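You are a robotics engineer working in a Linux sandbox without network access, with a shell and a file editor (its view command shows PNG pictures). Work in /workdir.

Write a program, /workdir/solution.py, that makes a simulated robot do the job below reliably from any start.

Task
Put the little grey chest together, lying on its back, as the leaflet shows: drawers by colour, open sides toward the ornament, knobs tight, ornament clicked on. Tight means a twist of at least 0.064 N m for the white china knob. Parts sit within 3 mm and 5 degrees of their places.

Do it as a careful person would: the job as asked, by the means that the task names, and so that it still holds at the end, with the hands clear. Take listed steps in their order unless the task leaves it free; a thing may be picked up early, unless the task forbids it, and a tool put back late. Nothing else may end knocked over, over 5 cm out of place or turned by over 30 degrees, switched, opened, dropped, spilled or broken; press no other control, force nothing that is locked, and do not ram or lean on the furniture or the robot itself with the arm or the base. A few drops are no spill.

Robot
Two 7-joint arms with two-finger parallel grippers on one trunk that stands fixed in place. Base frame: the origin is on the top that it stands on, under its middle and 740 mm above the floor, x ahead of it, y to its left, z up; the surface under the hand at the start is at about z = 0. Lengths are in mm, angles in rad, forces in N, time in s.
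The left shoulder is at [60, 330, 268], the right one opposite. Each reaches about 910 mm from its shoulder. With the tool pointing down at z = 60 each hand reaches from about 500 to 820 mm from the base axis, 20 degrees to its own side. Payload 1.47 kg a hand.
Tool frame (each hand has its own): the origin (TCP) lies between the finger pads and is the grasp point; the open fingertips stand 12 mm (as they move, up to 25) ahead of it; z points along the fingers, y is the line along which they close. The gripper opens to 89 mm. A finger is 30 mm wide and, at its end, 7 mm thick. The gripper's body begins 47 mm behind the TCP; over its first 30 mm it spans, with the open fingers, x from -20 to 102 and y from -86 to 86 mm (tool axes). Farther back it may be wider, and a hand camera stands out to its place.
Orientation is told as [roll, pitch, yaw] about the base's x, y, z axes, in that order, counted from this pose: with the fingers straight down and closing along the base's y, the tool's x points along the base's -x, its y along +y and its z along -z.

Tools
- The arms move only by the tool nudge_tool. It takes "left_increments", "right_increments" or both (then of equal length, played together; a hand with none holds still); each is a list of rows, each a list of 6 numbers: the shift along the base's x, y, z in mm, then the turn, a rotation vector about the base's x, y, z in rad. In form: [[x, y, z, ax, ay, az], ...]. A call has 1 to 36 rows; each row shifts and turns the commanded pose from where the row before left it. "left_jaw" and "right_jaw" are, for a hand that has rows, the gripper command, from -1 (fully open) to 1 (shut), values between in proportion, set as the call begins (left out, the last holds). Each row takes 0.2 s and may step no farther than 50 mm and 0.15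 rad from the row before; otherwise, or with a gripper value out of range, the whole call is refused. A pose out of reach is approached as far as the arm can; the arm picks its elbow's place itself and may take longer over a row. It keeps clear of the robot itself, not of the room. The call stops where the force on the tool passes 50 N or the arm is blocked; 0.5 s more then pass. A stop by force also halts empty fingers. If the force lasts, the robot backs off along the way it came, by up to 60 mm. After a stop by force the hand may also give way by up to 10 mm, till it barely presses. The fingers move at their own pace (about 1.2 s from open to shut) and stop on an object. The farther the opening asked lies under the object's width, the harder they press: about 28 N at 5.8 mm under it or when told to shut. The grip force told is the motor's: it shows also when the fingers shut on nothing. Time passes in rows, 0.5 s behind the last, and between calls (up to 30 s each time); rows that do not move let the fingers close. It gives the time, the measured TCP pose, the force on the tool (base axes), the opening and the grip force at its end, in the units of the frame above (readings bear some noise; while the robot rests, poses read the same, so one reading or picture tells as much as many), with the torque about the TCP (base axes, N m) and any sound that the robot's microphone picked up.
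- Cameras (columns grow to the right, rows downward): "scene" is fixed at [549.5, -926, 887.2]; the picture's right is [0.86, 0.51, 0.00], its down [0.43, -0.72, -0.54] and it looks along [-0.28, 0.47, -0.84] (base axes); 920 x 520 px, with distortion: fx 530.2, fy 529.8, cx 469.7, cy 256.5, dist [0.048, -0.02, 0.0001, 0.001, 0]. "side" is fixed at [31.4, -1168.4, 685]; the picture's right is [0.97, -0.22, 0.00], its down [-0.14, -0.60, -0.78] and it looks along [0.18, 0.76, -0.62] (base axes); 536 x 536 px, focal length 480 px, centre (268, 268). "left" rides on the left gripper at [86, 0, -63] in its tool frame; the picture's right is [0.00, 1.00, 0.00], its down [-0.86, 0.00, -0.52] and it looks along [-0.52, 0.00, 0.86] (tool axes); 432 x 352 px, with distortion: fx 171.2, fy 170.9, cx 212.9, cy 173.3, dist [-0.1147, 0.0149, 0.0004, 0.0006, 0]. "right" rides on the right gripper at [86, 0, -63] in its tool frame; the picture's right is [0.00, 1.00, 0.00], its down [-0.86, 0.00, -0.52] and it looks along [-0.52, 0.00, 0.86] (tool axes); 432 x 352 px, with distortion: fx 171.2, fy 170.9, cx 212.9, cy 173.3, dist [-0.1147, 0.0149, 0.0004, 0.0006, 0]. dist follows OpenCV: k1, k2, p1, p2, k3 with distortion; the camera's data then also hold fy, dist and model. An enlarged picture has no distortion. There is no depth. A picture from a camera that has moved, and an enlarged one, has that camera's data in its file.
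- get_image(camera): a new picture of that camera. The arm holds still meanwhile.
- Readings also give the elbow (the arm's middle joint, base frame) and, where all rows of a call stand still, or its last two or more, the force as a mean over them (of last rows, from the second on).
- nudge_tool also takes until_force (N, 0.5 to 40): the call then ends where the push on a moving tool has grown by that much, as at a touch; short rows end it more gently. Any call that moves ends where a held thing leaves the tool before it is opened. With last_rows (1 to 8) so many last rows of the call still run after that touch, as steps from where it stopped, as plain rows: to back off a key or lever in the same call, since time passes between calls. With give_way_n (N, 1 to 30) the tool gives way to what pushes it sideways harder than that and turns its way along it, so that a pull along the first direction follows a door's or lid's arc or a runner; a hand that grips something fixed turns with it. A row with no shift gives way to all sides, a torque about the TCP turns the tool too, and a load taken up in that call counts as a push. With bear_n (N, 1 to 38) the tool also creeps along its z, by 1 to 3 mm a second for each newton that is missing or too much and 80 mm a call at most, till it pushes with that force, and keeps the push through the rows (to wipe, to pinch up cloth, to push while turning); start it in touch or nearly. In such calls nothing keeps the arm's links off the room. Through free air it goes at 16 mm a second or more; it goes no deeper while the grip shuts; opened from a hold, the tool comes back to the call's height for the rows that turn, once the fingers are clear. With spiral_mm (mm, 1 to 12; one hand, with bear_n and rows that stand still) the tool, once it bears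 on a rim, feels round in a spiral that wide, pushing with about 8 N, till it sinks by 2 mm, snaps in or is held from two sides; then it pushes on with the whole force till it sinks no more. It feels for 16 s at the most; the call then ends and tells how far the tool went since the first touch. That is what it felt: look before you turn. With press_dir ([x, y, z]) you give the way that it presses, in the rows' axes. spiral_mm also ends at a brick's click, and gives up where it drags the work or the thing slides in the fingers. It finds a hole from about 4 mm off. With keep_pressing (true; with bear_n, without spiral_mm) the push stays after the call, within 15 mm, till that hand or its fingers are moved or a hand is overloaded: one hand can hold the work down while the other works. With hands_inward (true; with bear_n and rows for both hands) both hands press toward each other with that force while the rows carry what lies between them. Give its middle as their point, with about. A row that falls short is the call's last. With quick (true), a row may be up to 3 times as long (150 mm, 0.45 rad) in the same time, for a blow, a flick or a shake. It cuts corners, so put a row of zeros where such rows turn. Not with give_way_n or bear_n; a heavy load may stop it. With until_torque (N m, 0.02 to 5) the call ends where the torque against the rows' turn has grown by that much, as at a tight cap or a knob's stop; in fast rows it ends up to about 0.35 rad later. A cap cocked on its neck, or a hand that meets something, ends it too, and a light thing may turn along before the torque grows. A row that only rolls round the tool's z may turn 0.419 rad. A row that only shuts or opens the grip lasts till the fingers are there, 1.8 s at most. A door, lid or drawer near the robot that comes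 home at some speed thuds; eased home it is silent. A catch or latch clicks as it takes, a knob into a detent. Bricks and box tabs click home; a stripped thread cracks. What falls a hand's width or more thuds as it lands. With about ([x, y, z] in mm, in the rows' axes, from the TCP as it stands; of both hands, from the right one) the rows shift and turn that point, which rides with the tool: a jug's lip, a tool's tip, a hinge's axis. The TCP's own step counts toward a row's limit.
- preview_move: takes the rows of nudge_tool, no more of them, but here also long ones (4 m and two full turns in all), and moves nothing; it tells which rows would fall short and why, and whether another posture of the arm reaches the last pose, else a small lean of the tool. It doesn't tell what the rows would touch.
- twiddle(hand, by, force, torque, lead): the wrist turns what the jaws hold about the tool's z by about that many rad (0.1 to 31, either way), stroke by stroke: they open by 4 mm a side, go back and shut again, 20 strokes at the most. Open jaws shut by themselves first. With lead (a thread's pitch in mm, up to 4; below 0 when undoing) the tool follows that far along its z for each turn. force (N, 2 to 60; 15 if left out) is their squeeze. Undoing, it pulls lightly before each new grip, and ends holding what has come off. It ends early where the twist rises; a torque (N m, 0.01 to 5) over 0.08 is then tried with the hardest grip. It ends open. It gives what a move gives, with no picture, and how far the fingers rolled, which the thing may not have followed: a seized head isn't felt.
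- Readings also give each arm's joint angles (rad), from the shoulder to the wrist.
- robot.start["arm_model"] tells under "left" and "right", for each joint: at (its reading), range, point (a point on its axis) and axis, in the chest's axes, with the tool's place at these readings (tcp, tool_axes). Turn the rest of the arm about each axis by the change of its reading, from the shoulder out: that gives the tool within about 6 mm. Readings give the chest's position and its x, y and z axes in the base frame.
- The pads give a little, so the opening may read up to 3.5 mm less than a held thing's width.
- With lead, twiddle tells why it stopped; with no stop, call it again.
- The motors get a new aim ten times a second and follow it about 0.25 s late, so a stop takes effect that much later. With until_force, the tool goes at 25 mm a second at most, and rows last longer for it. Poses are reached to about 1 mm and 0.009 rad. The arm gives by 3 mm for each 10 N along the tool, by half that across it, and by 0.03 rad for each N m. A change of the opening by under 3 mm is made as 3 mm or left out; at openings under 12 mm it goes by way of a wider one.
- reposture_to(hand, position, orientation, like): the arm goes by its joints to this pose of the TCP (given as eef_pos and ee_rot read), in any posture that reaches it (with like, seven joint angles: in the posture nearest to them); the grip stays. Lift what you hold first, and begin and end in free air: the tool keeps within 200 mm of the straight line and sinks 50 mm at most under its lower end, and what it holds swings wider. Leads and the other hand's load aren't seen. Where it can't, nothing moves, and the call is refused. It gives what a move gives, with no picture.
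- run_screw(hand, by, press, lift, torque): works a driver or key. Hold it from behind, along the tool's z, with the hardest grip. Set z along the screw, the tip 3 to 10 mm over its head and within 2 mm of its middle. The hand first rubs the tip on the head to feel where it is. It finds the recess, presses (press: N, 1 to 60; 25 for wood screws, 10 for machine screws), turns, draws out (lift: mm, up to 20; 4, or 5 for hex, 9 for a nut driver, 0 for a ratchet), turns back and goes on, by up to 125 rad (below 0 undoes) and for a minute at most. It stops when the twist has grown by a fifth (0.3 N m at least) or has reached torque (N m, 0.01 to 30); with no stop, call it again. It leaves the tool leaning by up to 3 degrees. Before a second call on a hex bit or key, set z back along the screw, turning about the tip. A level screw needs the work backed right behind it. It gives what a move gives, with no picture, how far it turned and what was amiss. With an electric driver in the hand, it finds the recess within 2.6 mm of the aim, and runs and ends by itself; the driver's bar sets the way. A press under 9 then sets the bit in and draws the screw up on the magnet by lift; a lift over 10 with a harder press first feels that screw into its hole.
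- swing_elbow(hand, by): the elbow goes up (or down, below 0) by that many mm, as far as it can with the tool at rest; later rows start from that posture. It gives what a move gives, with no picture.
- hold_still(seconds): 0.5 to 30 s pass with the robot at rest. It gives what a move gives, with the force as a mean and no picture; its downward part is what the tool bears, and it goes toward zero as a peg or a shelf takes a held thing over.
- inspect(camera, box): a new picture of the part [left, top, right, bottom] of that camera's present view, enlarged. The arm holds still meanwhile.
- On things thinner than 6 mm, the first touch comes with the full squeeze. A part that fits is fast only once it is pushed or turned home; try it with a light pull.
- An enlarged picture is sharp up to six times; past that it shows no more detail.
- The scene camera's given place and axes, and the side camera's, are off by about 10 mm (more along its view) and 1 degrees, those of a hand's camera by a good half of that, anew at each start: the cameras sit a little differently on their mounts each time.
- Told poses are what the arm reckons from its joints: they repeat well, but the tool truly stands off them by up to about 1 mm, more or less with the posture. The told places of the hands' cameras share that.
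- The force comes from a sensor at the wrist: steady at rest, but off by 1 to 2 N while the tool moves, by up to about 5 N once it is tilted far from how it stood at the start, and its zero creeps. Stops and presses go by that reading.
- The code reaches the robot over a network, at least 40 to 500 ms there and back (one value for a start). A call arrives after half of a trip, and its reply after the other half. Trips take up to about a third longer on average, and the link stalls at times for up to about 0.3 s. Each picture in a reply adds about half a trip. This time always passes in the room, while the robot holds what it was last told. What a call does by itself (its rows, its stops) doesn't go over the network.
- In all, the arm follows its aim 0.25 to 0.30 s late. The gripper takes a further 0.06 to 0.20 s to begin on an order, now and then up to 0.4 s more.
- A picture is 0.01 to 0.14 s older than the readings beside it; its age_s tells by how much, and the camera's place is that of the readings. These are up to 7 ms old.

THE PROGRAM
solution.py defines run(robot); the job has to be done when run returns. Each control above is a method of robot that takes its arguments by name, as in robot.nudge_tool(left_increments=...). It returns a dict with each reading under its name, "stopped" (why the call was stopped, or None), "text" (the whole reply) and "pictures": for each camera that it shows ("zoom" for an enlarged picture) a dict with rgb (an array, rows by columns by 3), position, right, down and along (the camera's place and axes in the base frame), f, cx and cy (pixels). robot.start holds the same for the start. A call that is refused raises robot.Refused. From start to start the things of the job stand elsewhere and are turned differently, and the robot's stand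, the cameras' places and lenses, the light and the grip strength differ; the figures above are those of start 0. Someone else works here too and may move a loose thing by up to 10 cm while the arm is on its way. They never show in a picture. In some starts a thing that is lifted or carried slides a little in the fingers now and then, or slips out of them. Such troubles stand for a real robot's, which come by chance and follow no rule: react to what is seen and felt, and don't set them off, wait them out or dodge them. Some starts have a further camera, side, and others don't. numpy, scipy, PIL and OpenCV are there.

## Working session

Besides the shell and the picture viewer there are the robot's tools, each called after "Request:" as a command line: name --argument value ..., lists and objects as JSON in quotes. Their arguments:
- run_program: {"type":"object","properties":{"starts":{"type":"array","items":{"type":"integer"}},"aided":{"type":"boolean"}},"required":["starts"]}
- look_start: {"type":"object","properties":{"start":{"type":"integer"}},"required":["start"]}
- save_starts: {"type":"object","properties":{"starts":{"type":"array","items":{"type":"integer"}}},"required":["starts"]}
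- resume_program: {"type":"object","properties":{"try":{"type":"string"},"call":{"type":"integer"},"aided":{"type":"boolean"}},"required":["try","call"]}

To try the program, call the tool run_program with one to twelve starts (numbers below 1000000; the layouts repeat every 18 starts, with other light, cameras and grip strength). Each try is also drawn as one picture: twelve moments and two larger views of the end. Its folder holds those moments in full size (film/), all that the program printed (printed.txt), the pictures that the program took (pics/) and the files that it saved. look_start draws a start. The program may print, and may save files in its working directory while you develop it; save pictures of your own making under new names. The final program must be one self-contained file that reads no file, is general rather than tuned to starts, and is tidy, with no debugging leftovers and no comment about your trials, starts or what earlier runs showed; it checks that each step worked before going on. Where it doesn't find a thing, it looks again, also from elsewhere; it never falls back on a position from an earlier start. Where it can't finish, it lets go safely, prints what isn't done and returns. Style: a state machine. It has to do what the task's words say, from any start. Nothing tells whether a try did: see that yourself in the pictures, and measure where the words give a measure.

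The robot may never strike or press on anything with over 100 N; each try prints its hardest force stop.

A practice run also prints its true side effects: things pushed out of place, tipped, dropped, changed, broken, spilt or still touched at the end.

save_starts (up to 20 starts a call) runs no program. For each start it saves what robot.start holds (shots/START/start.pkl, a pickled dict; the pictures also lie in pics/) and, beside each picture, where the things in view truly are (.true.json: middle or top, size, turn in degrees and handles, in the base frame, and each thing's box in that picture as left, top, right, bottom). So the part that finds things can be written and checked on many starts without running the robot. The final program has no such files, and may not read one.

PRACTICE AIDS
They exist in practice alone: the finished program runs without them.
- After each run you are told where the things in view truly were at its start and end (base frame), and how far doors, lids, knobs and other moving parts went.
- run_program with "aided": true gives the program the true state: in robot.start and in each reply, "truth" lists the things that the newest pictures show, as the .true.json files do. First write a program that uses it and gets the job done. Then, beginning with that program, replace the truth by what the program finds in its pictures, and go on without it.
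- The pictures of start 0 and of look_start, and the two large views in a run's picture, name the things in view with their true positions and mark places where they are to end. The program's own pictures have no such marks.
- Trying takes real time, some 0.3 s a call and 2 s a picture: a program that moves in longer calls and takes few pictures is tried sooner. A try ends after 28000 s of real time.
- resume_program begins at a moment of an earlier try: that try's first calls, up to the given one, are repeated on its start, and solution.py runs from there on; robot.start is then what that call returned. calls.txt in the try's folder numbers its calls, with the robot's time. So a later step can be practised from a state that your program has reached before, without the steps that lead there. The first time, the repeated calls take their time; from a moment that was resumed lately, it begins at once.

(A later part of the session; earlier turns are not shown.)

View /workdir/v/m0.png

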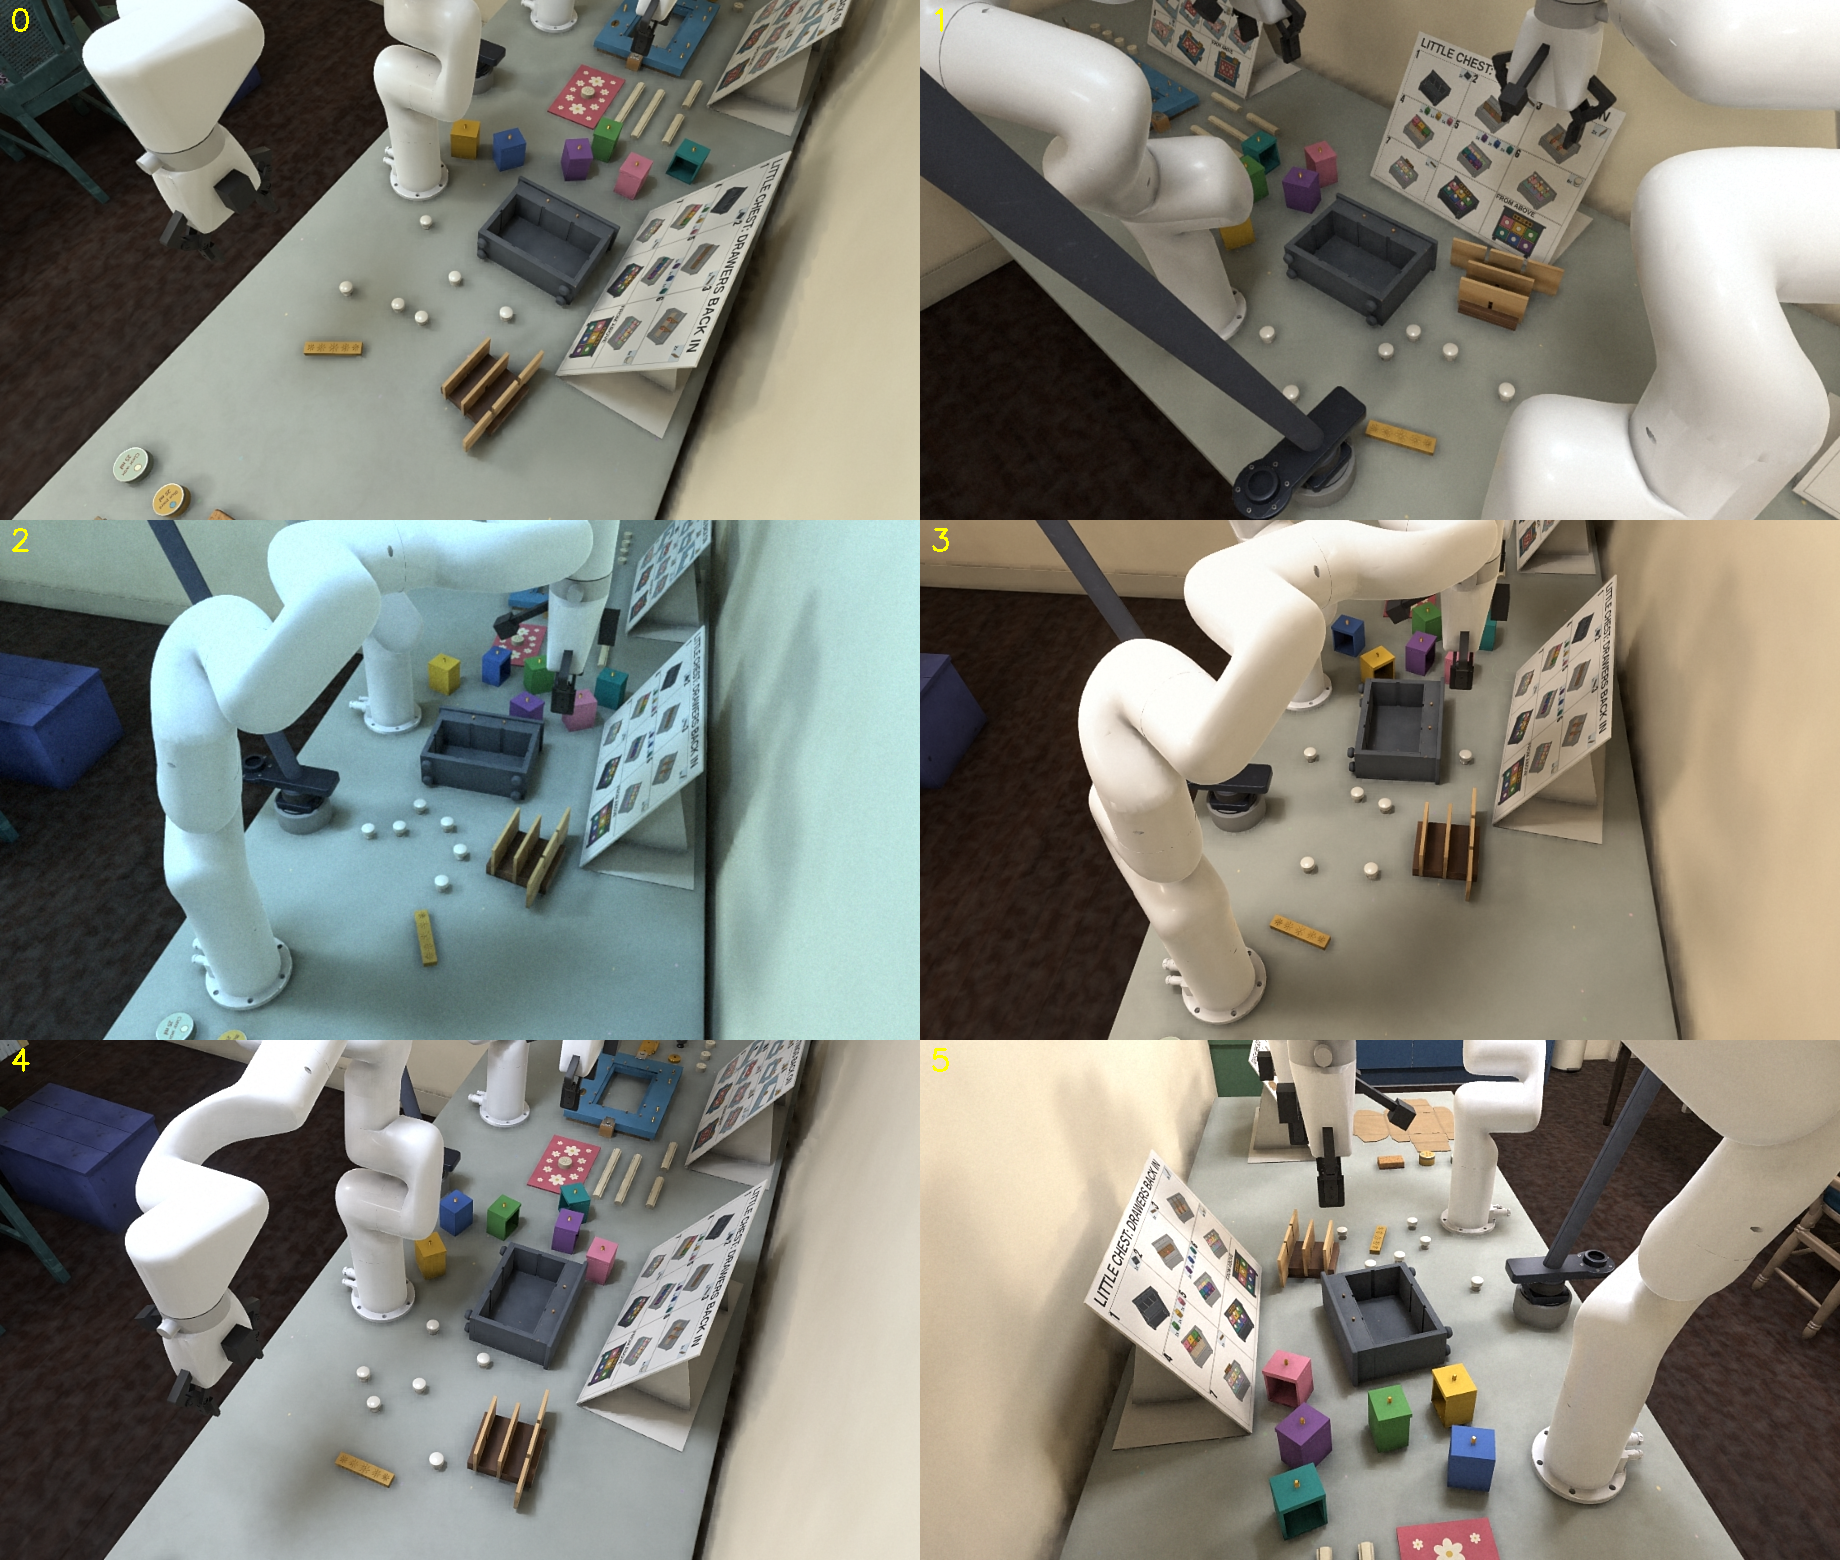

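View /workdir/v/m1.png

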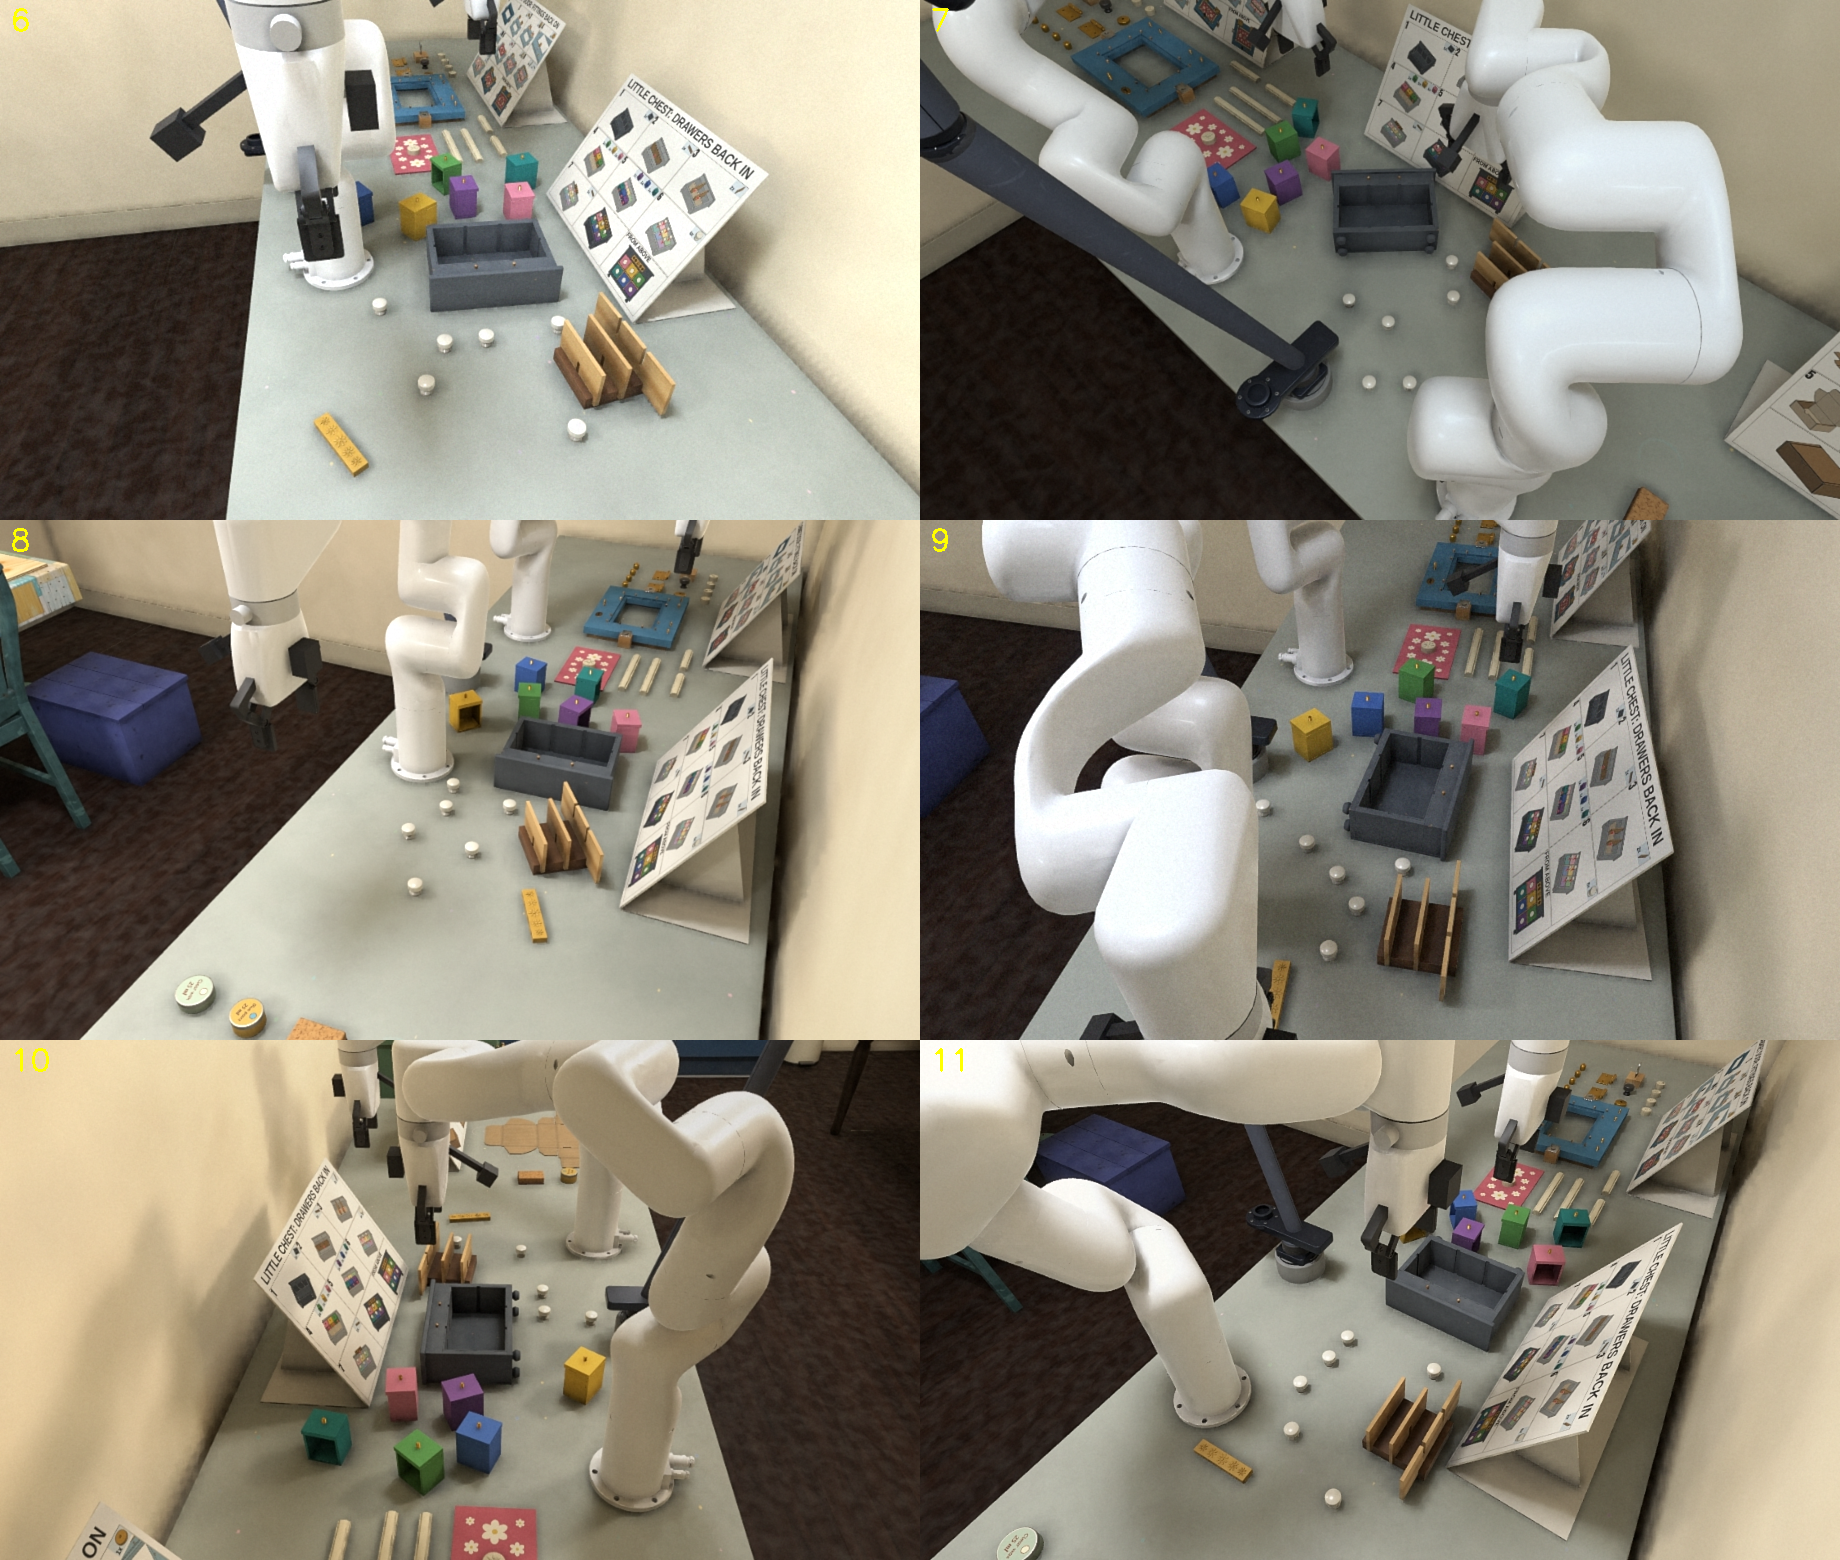

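View /workdir/v/m2.png

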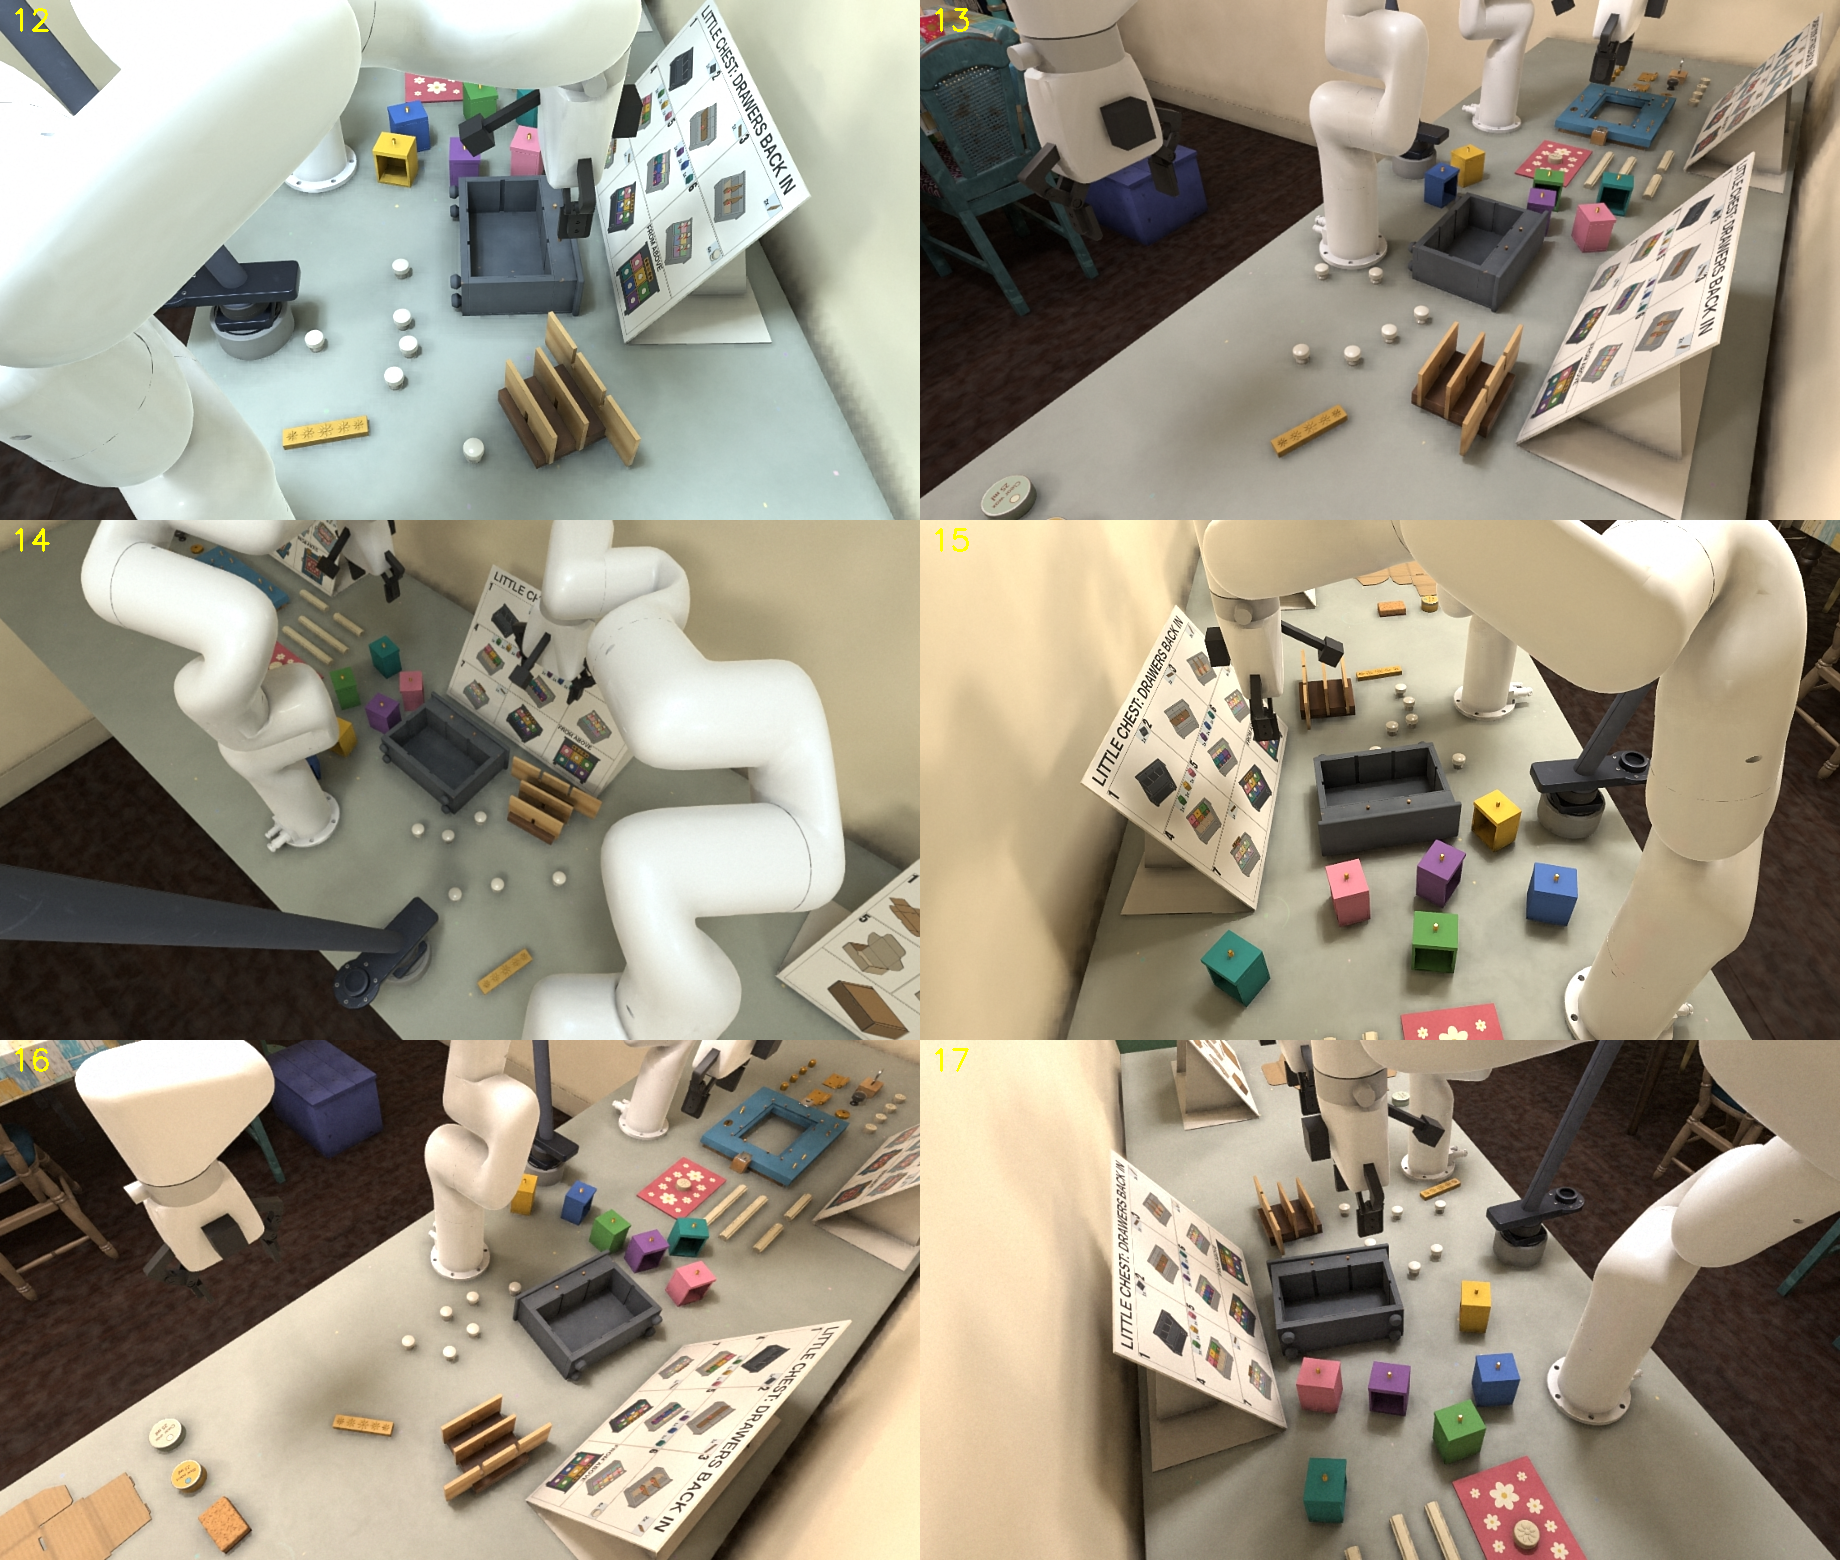

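```bash
cd /workdir; cat > solution.py <<'E'
import numpy as np, cv2
def run(robot):
    print(robot.start.keys())
    print(robot.start.get('truth'))
    for box in ([540,70,780,325],[400,200,580,320],[540,280,690,420],[300,400,390,490],[340,140,550,245]):
        r=robot.inspect(camera='scene',box=box)
        print(r['text']); print({k:(v.shape if k=='rgb' else v) for k,v in r['pictures']['zoom'].items()})
    r=robot.get_image(camera='left'); print(r['text'], r.keys(), r['pictures'].keys())
    r=robot.nudge_tool(left_increments=[[0,-30,0,0,0,0]]*9); print(r['text'], r.keys(), r['pictures'].keys())
    r=robot.inspect(camera='left',box=[0,0,432,352]); print(r['text']); print({k:(v.shape if k=='rgb' else v) for k,v in r['pictures']['zoom'].items()})
    r=robot.inspect(camera='left',box=[130,150,300,320]); print(r['text']); print({k:(v.shape if k=='rgb' else v) for k,v in r['pictures']['zoom'].items()})
    r=robot.inspect(camera='left',box=[170,50,242,122]); print(r['text']); print({k:(v.shape if k=='rgb' else v) for k,v in r['pictures']['zoom'].items()})
    r=robot.preview_move(left_increments=[[0,-300,0,0,0,0],[0,-300,0,0,0,0]]); print(r)
    print([m for m in dir(robot) if not m.startswith('_')])
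E
```

```text
(no output)
```

Request:
run_program --starts '[6]' --aided true

```text
start 6: the program ran to its end; ended at 8 s after 11 calls; force stops 0; side effects: none; picture: runs/002_start6/film.png
truly, at the start (base frame, mm): little grey chest middle [321.0, -406.0, 39.0], turned 175.0 degrees; long divider middle [468.0, -663.0, 41.0], turned -85.0 degrees; short divider middle [388.0, -671.0, 41.0], turned -85.0 degrees; short divider middle [428.0, -667.0, 41.0], turned -85.0 degrees; small pink drawer middle [432.0, -235.0, 40.0], turned -92.0 degrees; small yellow drawer middle [222.0, -240.0, 40.0], turned 31.0 degrees; small green drawer middle [310.0, -83.0, 40.0], turned 109.0 degrees; small teal drawer middle [478.0, -108.0, 40.0], turned 10.0 degrees; small blue drawer middle [107.0, -173.0, 40.0], turned -64.0 degrees; small purple drawer middle [327.0, -185.0, 40.0], turned -89.0 degrees; white china knob middle [121.0, -463.0, 13.0], turned -85.0 degrees; white china knob middle [168.0, -641.0, 13.0], turned 35.0 degrees; white china knob middle [210.0, -567.0, 13.0], turned 166.0 degrees; white china knob middle [397.0, -566.0, 13.0], turned 109.0 degrees; white china knob middle [276.0, -570.0, 13.0], turned 78.0 degrees; white china knob middle [350.0, -758.0, 13.0], turned -36.0 degrees
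truly, at the end (base frame, mm): little grey chest middle [321.0, -406.0, 39.0], turned 175.0 degrees; long divider middle [468.0, -663.0, 41.0], turned -85.0 degrees; short divider middle [388.0, -671.0, 41.0], turned -85.0 degrees; short divider middle [428.0, -667.0, 41.0], turned -85.0 degrees; small pink drawer middle [432.0, -235.0, 40.0], turned -92.0 degrees; small yellow drawer middle [222.0, -240.0, 40.0], turned 31.0 degrees; small green drawer middle [310.0, -83.0, 40.0], turned 109.0 degrees; small teal drawer middle [478.0, -108.0, 40.0], turned 10.0 degrees; small blue drawer middle [107.0, -173.0, 40.0], turned -64.0 degrees; small purple drawer middle [327.0, -185.0, 40.0], turned -89.0 degrees; white china knob middle [121.0, -463.0, 13.0], turned -85.0 degrees; white china knob middle [168.0, -641.0, 13.0], turned 35.0 degrees; white china knob middle [210.0, -567.0, 13.0], turned 166.0 degrees; white china knob middle [397.0, -566.0, 13.0], turned 109.0 degrees; white china knob middle [276.0, -570.0, 13.0], turned 78.0 degrees; white china knob middle [350.0, -758.0, 13.0], turned -36.0 degrees
rom here)', 'left hand would fall short': 'row 1, 2 (row 1: the arm is stretched; short by 299.0 mm and 0.0 rad; no clear posture reaches the last pose from here)', 'truth': [{'name': 'little grey chest', 'centre': [321.0, -406.0, 39.0], 'size': [222.0, 174.0, 78.0], 'yaw': 175.0, 'tilt': 0, 'foot_top_z': [0.0, 78.0]}, {'name': 'long divider', 'centre': [468.0, -663.0, 41.0], 'size': [191.0, 6.0, 66.0], 'yaw': -85.0, 'tilt': 0, 'foot_top_z': [8.0, 74.0]}, {'name': 'short divider', 'centre': [388.0, -671.0, 41.0], 'size': [111.0, 6.0, 66.0], 'yaw': -85.0, 'tilt': 0, 'foot_top_z': [8.0, 74.0]}, {'name': 'short divider', 'centre': [428.0, -667.0, 41.0], 'size':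 [111.0, 6.0, 66.0], 'yaw': -85.0, 'tilt': 0, 'foot_top_z': [8.0, 74.0]}, {'name': 'small pink drawer', 'centre': [432.0, -235.0, 40.0], 'size': [57.0, 49.0, 79.0], 'yaw': -92.0, 'tilt': 0, 'foot_top_z': [0.0, 79.0]}, {'name': 'small yellow drawer', 'centre': [222.0, -240.0, 40.0], 'size': [57.0, 49.0, 79.0], 'yaw': 31.0, 'tilt': 0, 'foot_top_z': [0.0, 79.0]}, {'name': 'small green drawer', 'centre': [310.0, -83.0, 40.0], 'size': [57.0, 49.0, 79.0], 'yaw': 109.0, 'tilt': 0, 'foot_top_z': [0.0, 79.0]}, {'name': 'small teal drawer', 'centre': [478.0, -108.0, 40.0], 'size': [57.0, 49.0, 79.0], 'yaw': 10.0, 'tilt': 0, 'foot_top_z': [0.0, 79.0]}, {'name': 'small blue drawer', 'centre': [107.0, -173.0, 40.0], 'size': [57.0, 49.0, 79.0], 'yaw': -64.0, 'tilt': 0, 'foot_top_z': [0.0, 79.0]}, {'name': 'small purple drawer', 'centre': [327.0, -185.0, 40.0], 'size': [57.0, 49.0, 79.0], 'yaw': -89.0, 'tilt': 0, 'foot_top_z': [0.0, 79.0]}, {'name': 'white china knob', 'centre': [121.0, -463.0, 13.0], 'size': [24.0, 24.0, 25.0], 'yaw': -85.0, 'tilt': 0, 'foot_top_z': [0.0, 25.0]}, {'name': 'white china knob', 'centre': [168.0, -641.0, 13.0], 'size': [24.0, 24.0, 25.0], 'yaw': 35.0, 'tilt': 0, 'foot_top_z': [0.0, 25.0]}, {'name': 'white china knob', 'centre': [210.0, -567.0, 13.0], 'size': [24.0, 24.0, 25.0], 'yaw': 166.0, 'tilt': 0, 'foot_top_z': [0.0, 25.0]}, {'name': 'white china knob', 'centre': [397.0, -566.0, 13.0], 'size': [24.0, 24.0, 25.0], 'yaw': 109.0, 'tilt': 0, 'foot_top_z': [0.0, 25.0]}, {'name': 'white china knob', 'centre': [276.0, -570.0, 13.0], 'size': [24.0, 24.0, 25.0], 'yaw': 78.0, 'tilt': 0, 'foot_top_z': [0.0, 25.0]}, {'name': 'white china knob', 'centre': [350.0, -758.0, 13.0], 'size': [24.0, 24.0, 25.0], 'yaw': -36.0, 'tilt': 0, 'foot_top_z': [0.0, 25.0]}], 'pictures':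 {}}
['Refused', 'start']
```

```bash
cd /workdir; ls -R runs/002_start6; cat runs/002_start6/calls.txt; cut -c1-900 runs/002_start6/printed.txt | tail -n +3 | head -120
```

```text
runs/002_start6:
calls.txt
film
film.png
pics
printed.txt
solution.py

runs/002_start6/film:
00_0s.png
01_0s.png
02_0s.png
03_6s.png
04_6s.png
05_6s.png
06_6s.png
07_6s.png
08_6s.png
09_8s.png
10_8s.png
11_8s.png

runs/002_start6/pics:
000_left.json
000_left.png
000_right.json
000_right.png
000_scene.json
000_scene.png
000_side.json
000_side.png
001_zoom.json
001_zoom.png
002_zoom.json
002_zoom.png
003_zoom.json
003_zoom.png
004_zoom.json
004_zoom.png
005_zoom.json
005_zoom.png
006_left.json
006_left.png
009_zoom.json
009_zoom.png
010_zoom.json
010_zoom.png
011_zoom.json
011_zoom.png
1 0.2 s inspect
2 0.8 s inspect
3 1.5 s inspect
4 2.0 s inspect
5 2.7 s inspect
6 3.3 s get_image
7 5.9 s nudge_tool
8 6.3 s inspect
9 6.9 s inspect
10 7.5 s inspect
11 8.1 s preview_move
2.04 times; it has an f, cx and cy of its own
{'position': array([   89.9, -1152.8,   633.6]), 'right': array([ 0.972, -0.235,  0.   ]), 'down': array([-0.1442, -0.5964, -0.7896]), 'along': array([ 0.1855,  0.7675, -0.6136]), 'f': 1127.2, 'cx': 77.3, 'cy': 378.0, 'age_s': 0.045, 'rgb': (518, 920, 3)}
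4.31 times; it has an f, cx and cy of its own
{'position': array([   89.9, -1152.8,   633.6]), 'right': array([ 0.972, -0.235,  0.   ]), 'down': array([-0.1442, -0.5964, -0.7896]), 'along': array([ 0.1855,  0.7675, -0.6136]), 'f': 2386.5, 'cx': 372.8, 'cy': 243.5, 'age_s': 0.03, 'rgb': (518, 920, 3)}
3.71 times; it has an f, cx and cy of its own
{'position': array([   89.9, -1152.8,   633.6]), 'right': array([ 0.972, -0.235,  0.   ]), 'down': array([-0.1442, -0.5964, -0.7896]), 'along': array([ 0.1855,  0.7675, -0.6136]), 'f': 2053.2, 'cx': -75.3, 'cy': -86.8, 'age_s': 0.037, 'rgb': (518, 920, 3)}
5.81 times; it has an f, cx and cy of its own
{'position': array([   89.9, -1152.8,   633.6]), 'right': array([ 0.972, -0.235,  0.   ]), 'down': array([-0.1442, -0.5964, -0.7896]), 'along': array([ 0.1855,  0.7675, -0.6136]), 'f': 3215.8, 'cx': 1180.2, 'cy': -829.4, 'age_s': 0.025, 'rgb': (518, 920, 3)}
4.39 times; it has an f, cx and cy of its own
{'position': array([   89.9, -1152.8,   633.6]), 'right': array([ 0.972, -0.235,  0.   ]), 'down': array([-0.1442, -0.5964, -0.7896]), 'along': array([ 0.1855,  0.7675, -0.6136]), 'f': 2426.9, 'cx': 568.0, 'cy': 539.0, 'age_s': 0.043, 'rgb': (518, 920, 3)}
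taken dict_keys(['stopped', 'text', 'taken', 'truth', 'pictures']) dict_keys(['left'])
clock: 5.9
left_eef_pos: [385.9, -238.5, 313.3]
left_ee_rot: [0.0, 0.002, 0.002]
left_force: [-0.1, 0.0, -0.1]
left_ft_torque: [-0.01, -0.01, 0.0]
left_width: 88.8
left_gripper_force: 0.0
left_joint angles: [1.023, 0.941, 0.134, 0.377, -0.11, 1.827, -2.066]
left_elbow: [193.0, 98.1, 399.1]
left hand out of reach, approached as far as the arm can: row 6 (row 6: the arm is stretched; short by 5.0 mm and 0.0 rad)
right_eef_pos: [68.4, -730.5, 374.2]
right_ee_rot: [0.0, 0.0, 0.0]
right_force: [0.0, 0.1, 0.0]
right_ft_torque: [-0.01, 0.0, 0.0]
right_width: 88.8
right_gripper_force: 0.1
right_joint angles: [-1.529, -0.251, -0.017, 1.885, -0.005, 1.508, 1.595]
right_elbow: [58.0, -308.0, 564.8]
left joints allow a turn about the tool's z of: [1.047, -5.236]
chest position: [-0.1, 0.0, 268.0]
chest axes: [[1.0, 0.0, 0.0], [0.0, 1.0, 0.0], [0.0, 0.0, 1.0]] dict_keys(['stopped', 'text', 'clock', 'left_eef_pos', 'left_ee_rot', 'left_force', 'left_ft_torque', 'left_width', 'left_gripper_force', 'left_joint angles', 'left_elbow', 'left hand out of reach, approached as far as the arm can', 'right_eef_pos', 'right_ee_rot', 'right_force', 'right_ft_torque', 'right_width', 'right_gripper_force', 'right_joint angles', 'right_elbow', "left joints allow a turn about the tool's z of", 'chest position', 'chest axes', 'truth', 'pictures']) dict_keys([])
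0.77 times; it has an f, cx and cy of its own
{'position': array([ 299.9, -238.5,  376.7]), 'right': array([-1.1e-03,  1.0e+00, -3.0e-04]), 'down': array([0.8564, 0.0012, 0.5164]), 'along': array([ 5.164e-01,  3.000e-04, -8.564e-01]), 'f': 132.4, 'cx': 213.9, 'cy': 172.5, 'age_s': 0.042, 'rgb': (349, 432, 3)}
1.83 times; it has an f, cx and cy of its own
{'position': array([ 299.9, -238.4,  376.9]), 'right': array([-1.1e-03,  1.0e+00, -5.0e-04]), 'down': array([0.8564, 0.0013, 0.5164]), 'along': array([ 5.164e-01,  1.000e-04, -8.564e-01]), 'f': 312.6, 'cx': 211.7, 'cy': 44.0, 'age_s': 0.026, 'rgb': (349, 432, 3)}
4.30 times; it has an f, cx and cy of its own
{'position': array([ 299.9, -238.5,  376.8]), 'right': array([-1.1e-03,  1.0e+00, -4.0e-04]), 'down': array([0.8564, 0.0013, 0.5164]), 'along': array([ 5.164e-01,  2.000e-04, -8.564e-01]), 'f': 736.3, 'cx': 248.7, 'cy': 572.6, 'age_s': 0.034, 'rgb': (349, 432, 3)}
{'stopped': None, 'text': 'left hand would fall short: row 1, 2 (row 1: the arm is stretched; short by 299.0 mm and 0.0 rad; no clear posture reaches the last pose from here)', 'left hand would fall short': 'row 1, 2 (row 1: the arm is stretched; short by 299.0 mm and 0.0 rad; no clear posture reaches the last pose from here)', 'truth': [{'name': 'little grey chest', 'centre': [321.0, -406.0, 39.0], 'size': [222.0, 174.0, 78.0], 'yaw': 175.0, 'tilt': 0, 'foot_top_z': [0.0, 78.0]}, {'name': 'long divider', 'centre': [468.0, -663.0, 41.0], 'size': [191.0, 6.0, 66.0], 'yaw': -85.0, 'tilt': 0, 'foot_top_z': [8.0, 74.0]}, {'name': 'short divider', 'centre': [388.0, -671.0, 41.0], 'size': [111.0, 6.0, 66.0], 'yaw': -85.0, 'tilt': 0, 'foot_top_z': [8.0, 74.0]}, {'name': 'short divider', 'centre': [428.0, -667.0, 41.0], 'size': [111.0, 6.0, 66.0], 'yaw': -85.0, 'tilt':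 0, 'foot_top_z': [8.0, 74.
['Refused', 'start']
```

View /workdir/runs/002_start6/pics/001_zoom.png

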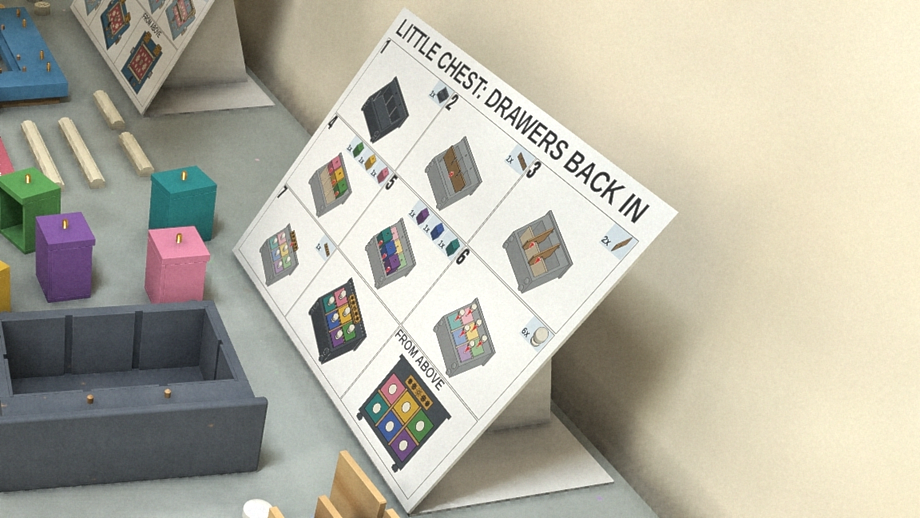

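View /workdir/runs/002_start6/pics/002_zoom.png

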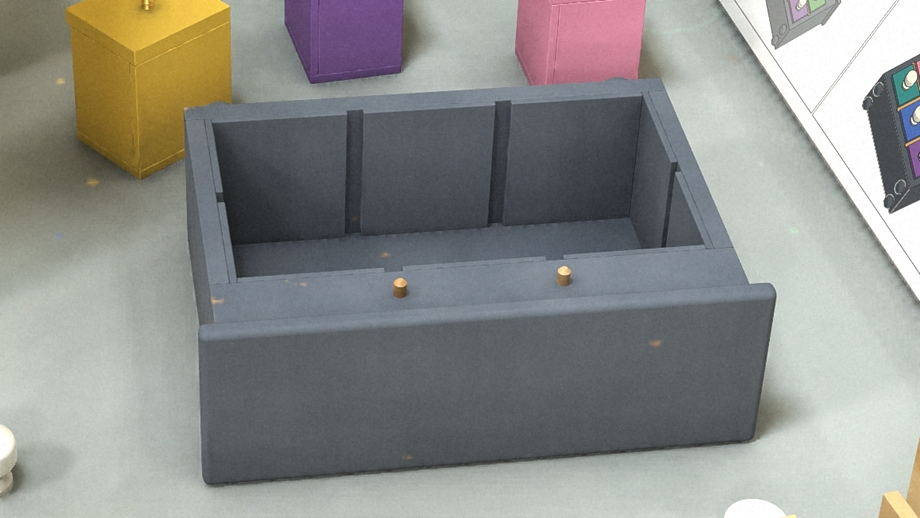

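View /workdir/runs/002_start6/pics/003_zoom.png

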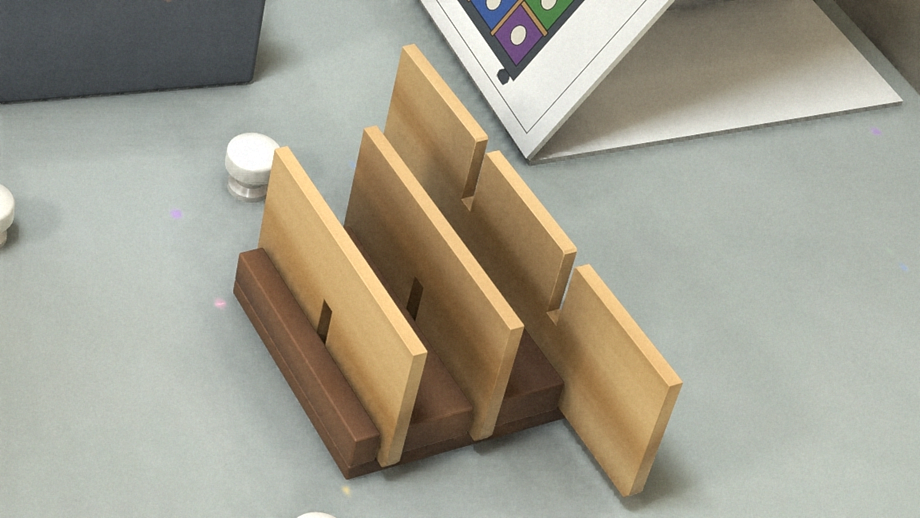

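View /workdir/runs/002_start6/pics/005_zoom.png

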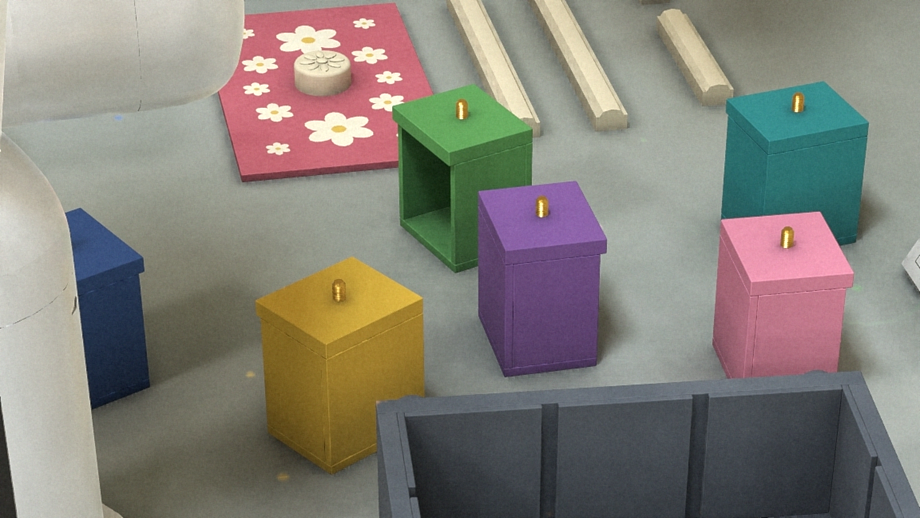

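View /workdir/runs/002_start6/film.png

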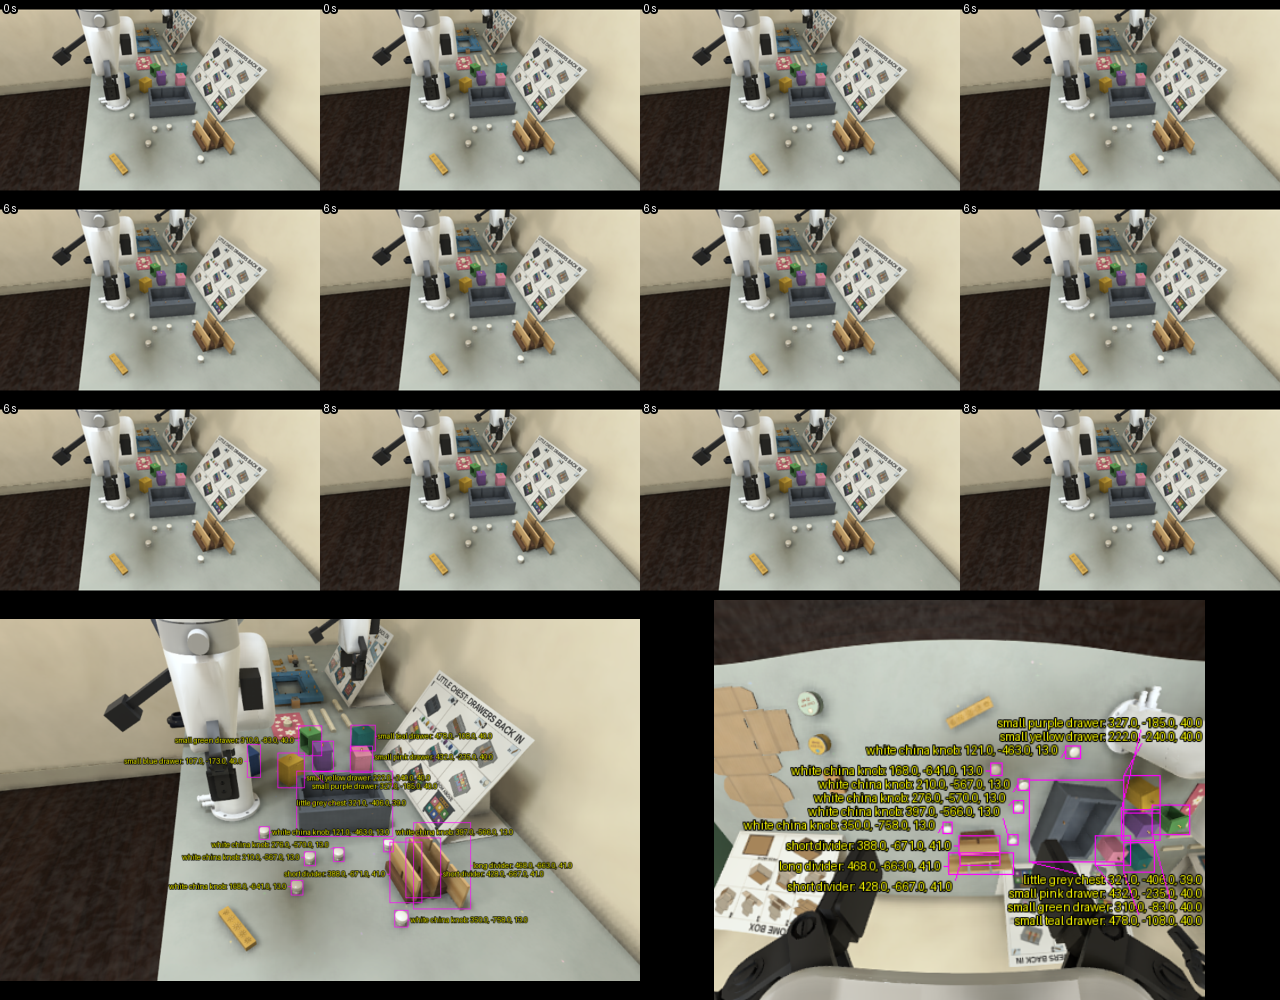

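```bash
cd /workdir; cat > solution.py <<'E'
import numpy as np, cv2
def run(robot):
    robot.nudge_tool(right_increments=[[0,-30,0,0,0,0]]*6+[[-20,-10,0,0,0,0]]*4)
    robot.get_image(camera='scene')
    for y in (20,95,170,):
        for x in (440,570):
            robot.inspect(camera='scene',box=[x,y,x+160,y+90])
    robot.inspect(camera='scene',box=[520,200,673,286])
E
```

```text
(no output)
```

Request:
run_program --starts '[1]'

```text
start 1: the program ran to its end; ended at 6 s after 9 calls; force stops 0; side effects: none; picture: runs/003_start1/film.png
truly, at the start (base frame, mm): little grey chest middle [296.0, 204.0, 39.0], turned -84.0 degrees; long divider middle [447.0, -2.0, 41.0], turned -72.0 degrees; short divider middle [371.0, -27.0, 41.0], turned -72.0 degrees; short divider middle [409.0, -15.0, 41.0], turned -72.0 degrees; small pink drawer middle [442.0, 444.0, 40.0], turned -110.0 degrees; small yellow drawer middle [209.0, 439.0, 40.0], turned -24.0 degrees; small green drawer middle [311.0, 519.0, 40.0], turned -94.0 degrees; small teal drawer middle [383.0, 565.0, 40.0], turned -175.0 degrees; small blue drawer middle [175.0, 532.0, 40.0], turned 6.0 degrees; small purple drawer middle [360.0, 415.0, 40.0], turned -69.0 degrees; white china knob middle [94.0, 217.0, 13.0], turned -6.0 degrees; white china knob middle [47.0, 109.0, 13.0], turned 45.0 degrees; white china knob middle [260.0, -131.0, 13.0], turned 138.0 degrees; white china knob middle [251.0, 40.0, 13.0], turned -95.0 degrees; white china knob middle [195.0, 51.0, 13.0], turned -119.0 degrees; white china knob middle [262.0, -26.0, 13.0], turned 14.0 degrees
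truly, at the end (base frame, mm): little grey chest middle [296.0, 204.0, 39.0], turned -84.0 degrees; long divider middle [447.0, -2.0, 41.0], turned -72.0 degrees; short divider middle [371.0, -27.0, 41.0], turned -72.0 degrees; short divider middle [409.0, -15.0, 41.0], turned -72.0 degrees; small pink drawer middle [442.0, 444.0, 40.0], turned -110.0 degrees; small yellow drawer middle [209.0, 439.0, 40.0], turned -24.0 degrees; small green drawer middle [311.0, 519.0, 40.0], turned -94.0 degrees; small teal drawer middle [383.0, 565.0, 40.0], turned -175.0 degrees; small blue drawer middle [175.0, 532.0, 40.0], turned 6.0 degrees; small purple drawer middle [360.0, 415.0, 40.0], turned -69.0 degrees; white china knob middle [94.0, 217.0, 13.0], turned -6.0 degrees; white china knob middle [47.0, 109.0, 13.0], turned 45.0 degrees; white china knob middle [260.0, -131.0, 13.0], turned 138.0 degrees; white china knob middle [251.0, 40.0, 13.0], turned -95.0 degrees; white china knob middle [195.0, 51.0, 13.0], turned -119.0 degrees; white china knob middle [262.0, -26.0, 13.0], turned 14.0 degrees
```

```bash
cd /workdir; ls runs/003_start1/pics; cat > /tmp/rect.py <<'E'
import cv2,json,numpy as np,glob
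# mosaic zooms in a common ideal camera, f=2400
F=2400
out=np.zeros((1500,1500,3),np.uint8)
for f in sorted(glob.glob('runs/003_start1/pics/*zoom.png')):
    im=cv2.imread(f);c=json.load(open(f[:-3]+'json'))
    s=F/c['f']
    M=np.array([[s,0,-c['cx']*s+100],[0,s,-c['cy']*s+1200]])
    w=cv2.warpAffine(im,M,(1500,1500));m=cv2.warpAffine(np.ones(im.shape[:2],np.uint8)*255,M,(1500,1500))>254
    out[m]=w[m]
cv2.imwrite('v/leaf.png',out)
E
python3 /tmp/rect.py
```

```text
000_left.json
000_left.png
000_right.json
000_right.png
000_scene.json
000_scene.png
000_side.json
000_side.png
002_scene.json
002_scene.png
003_zoom.json
003_zoom.png
004_zoom.json
004_zoom.png
005_zoom.json
005_zoom.png
006_zoom.json
006_zoom.png
007_zoom.json
007_zoom.png
008_zoom.json
008_zoom.png
009_zoom.json
009_zoom.png
```

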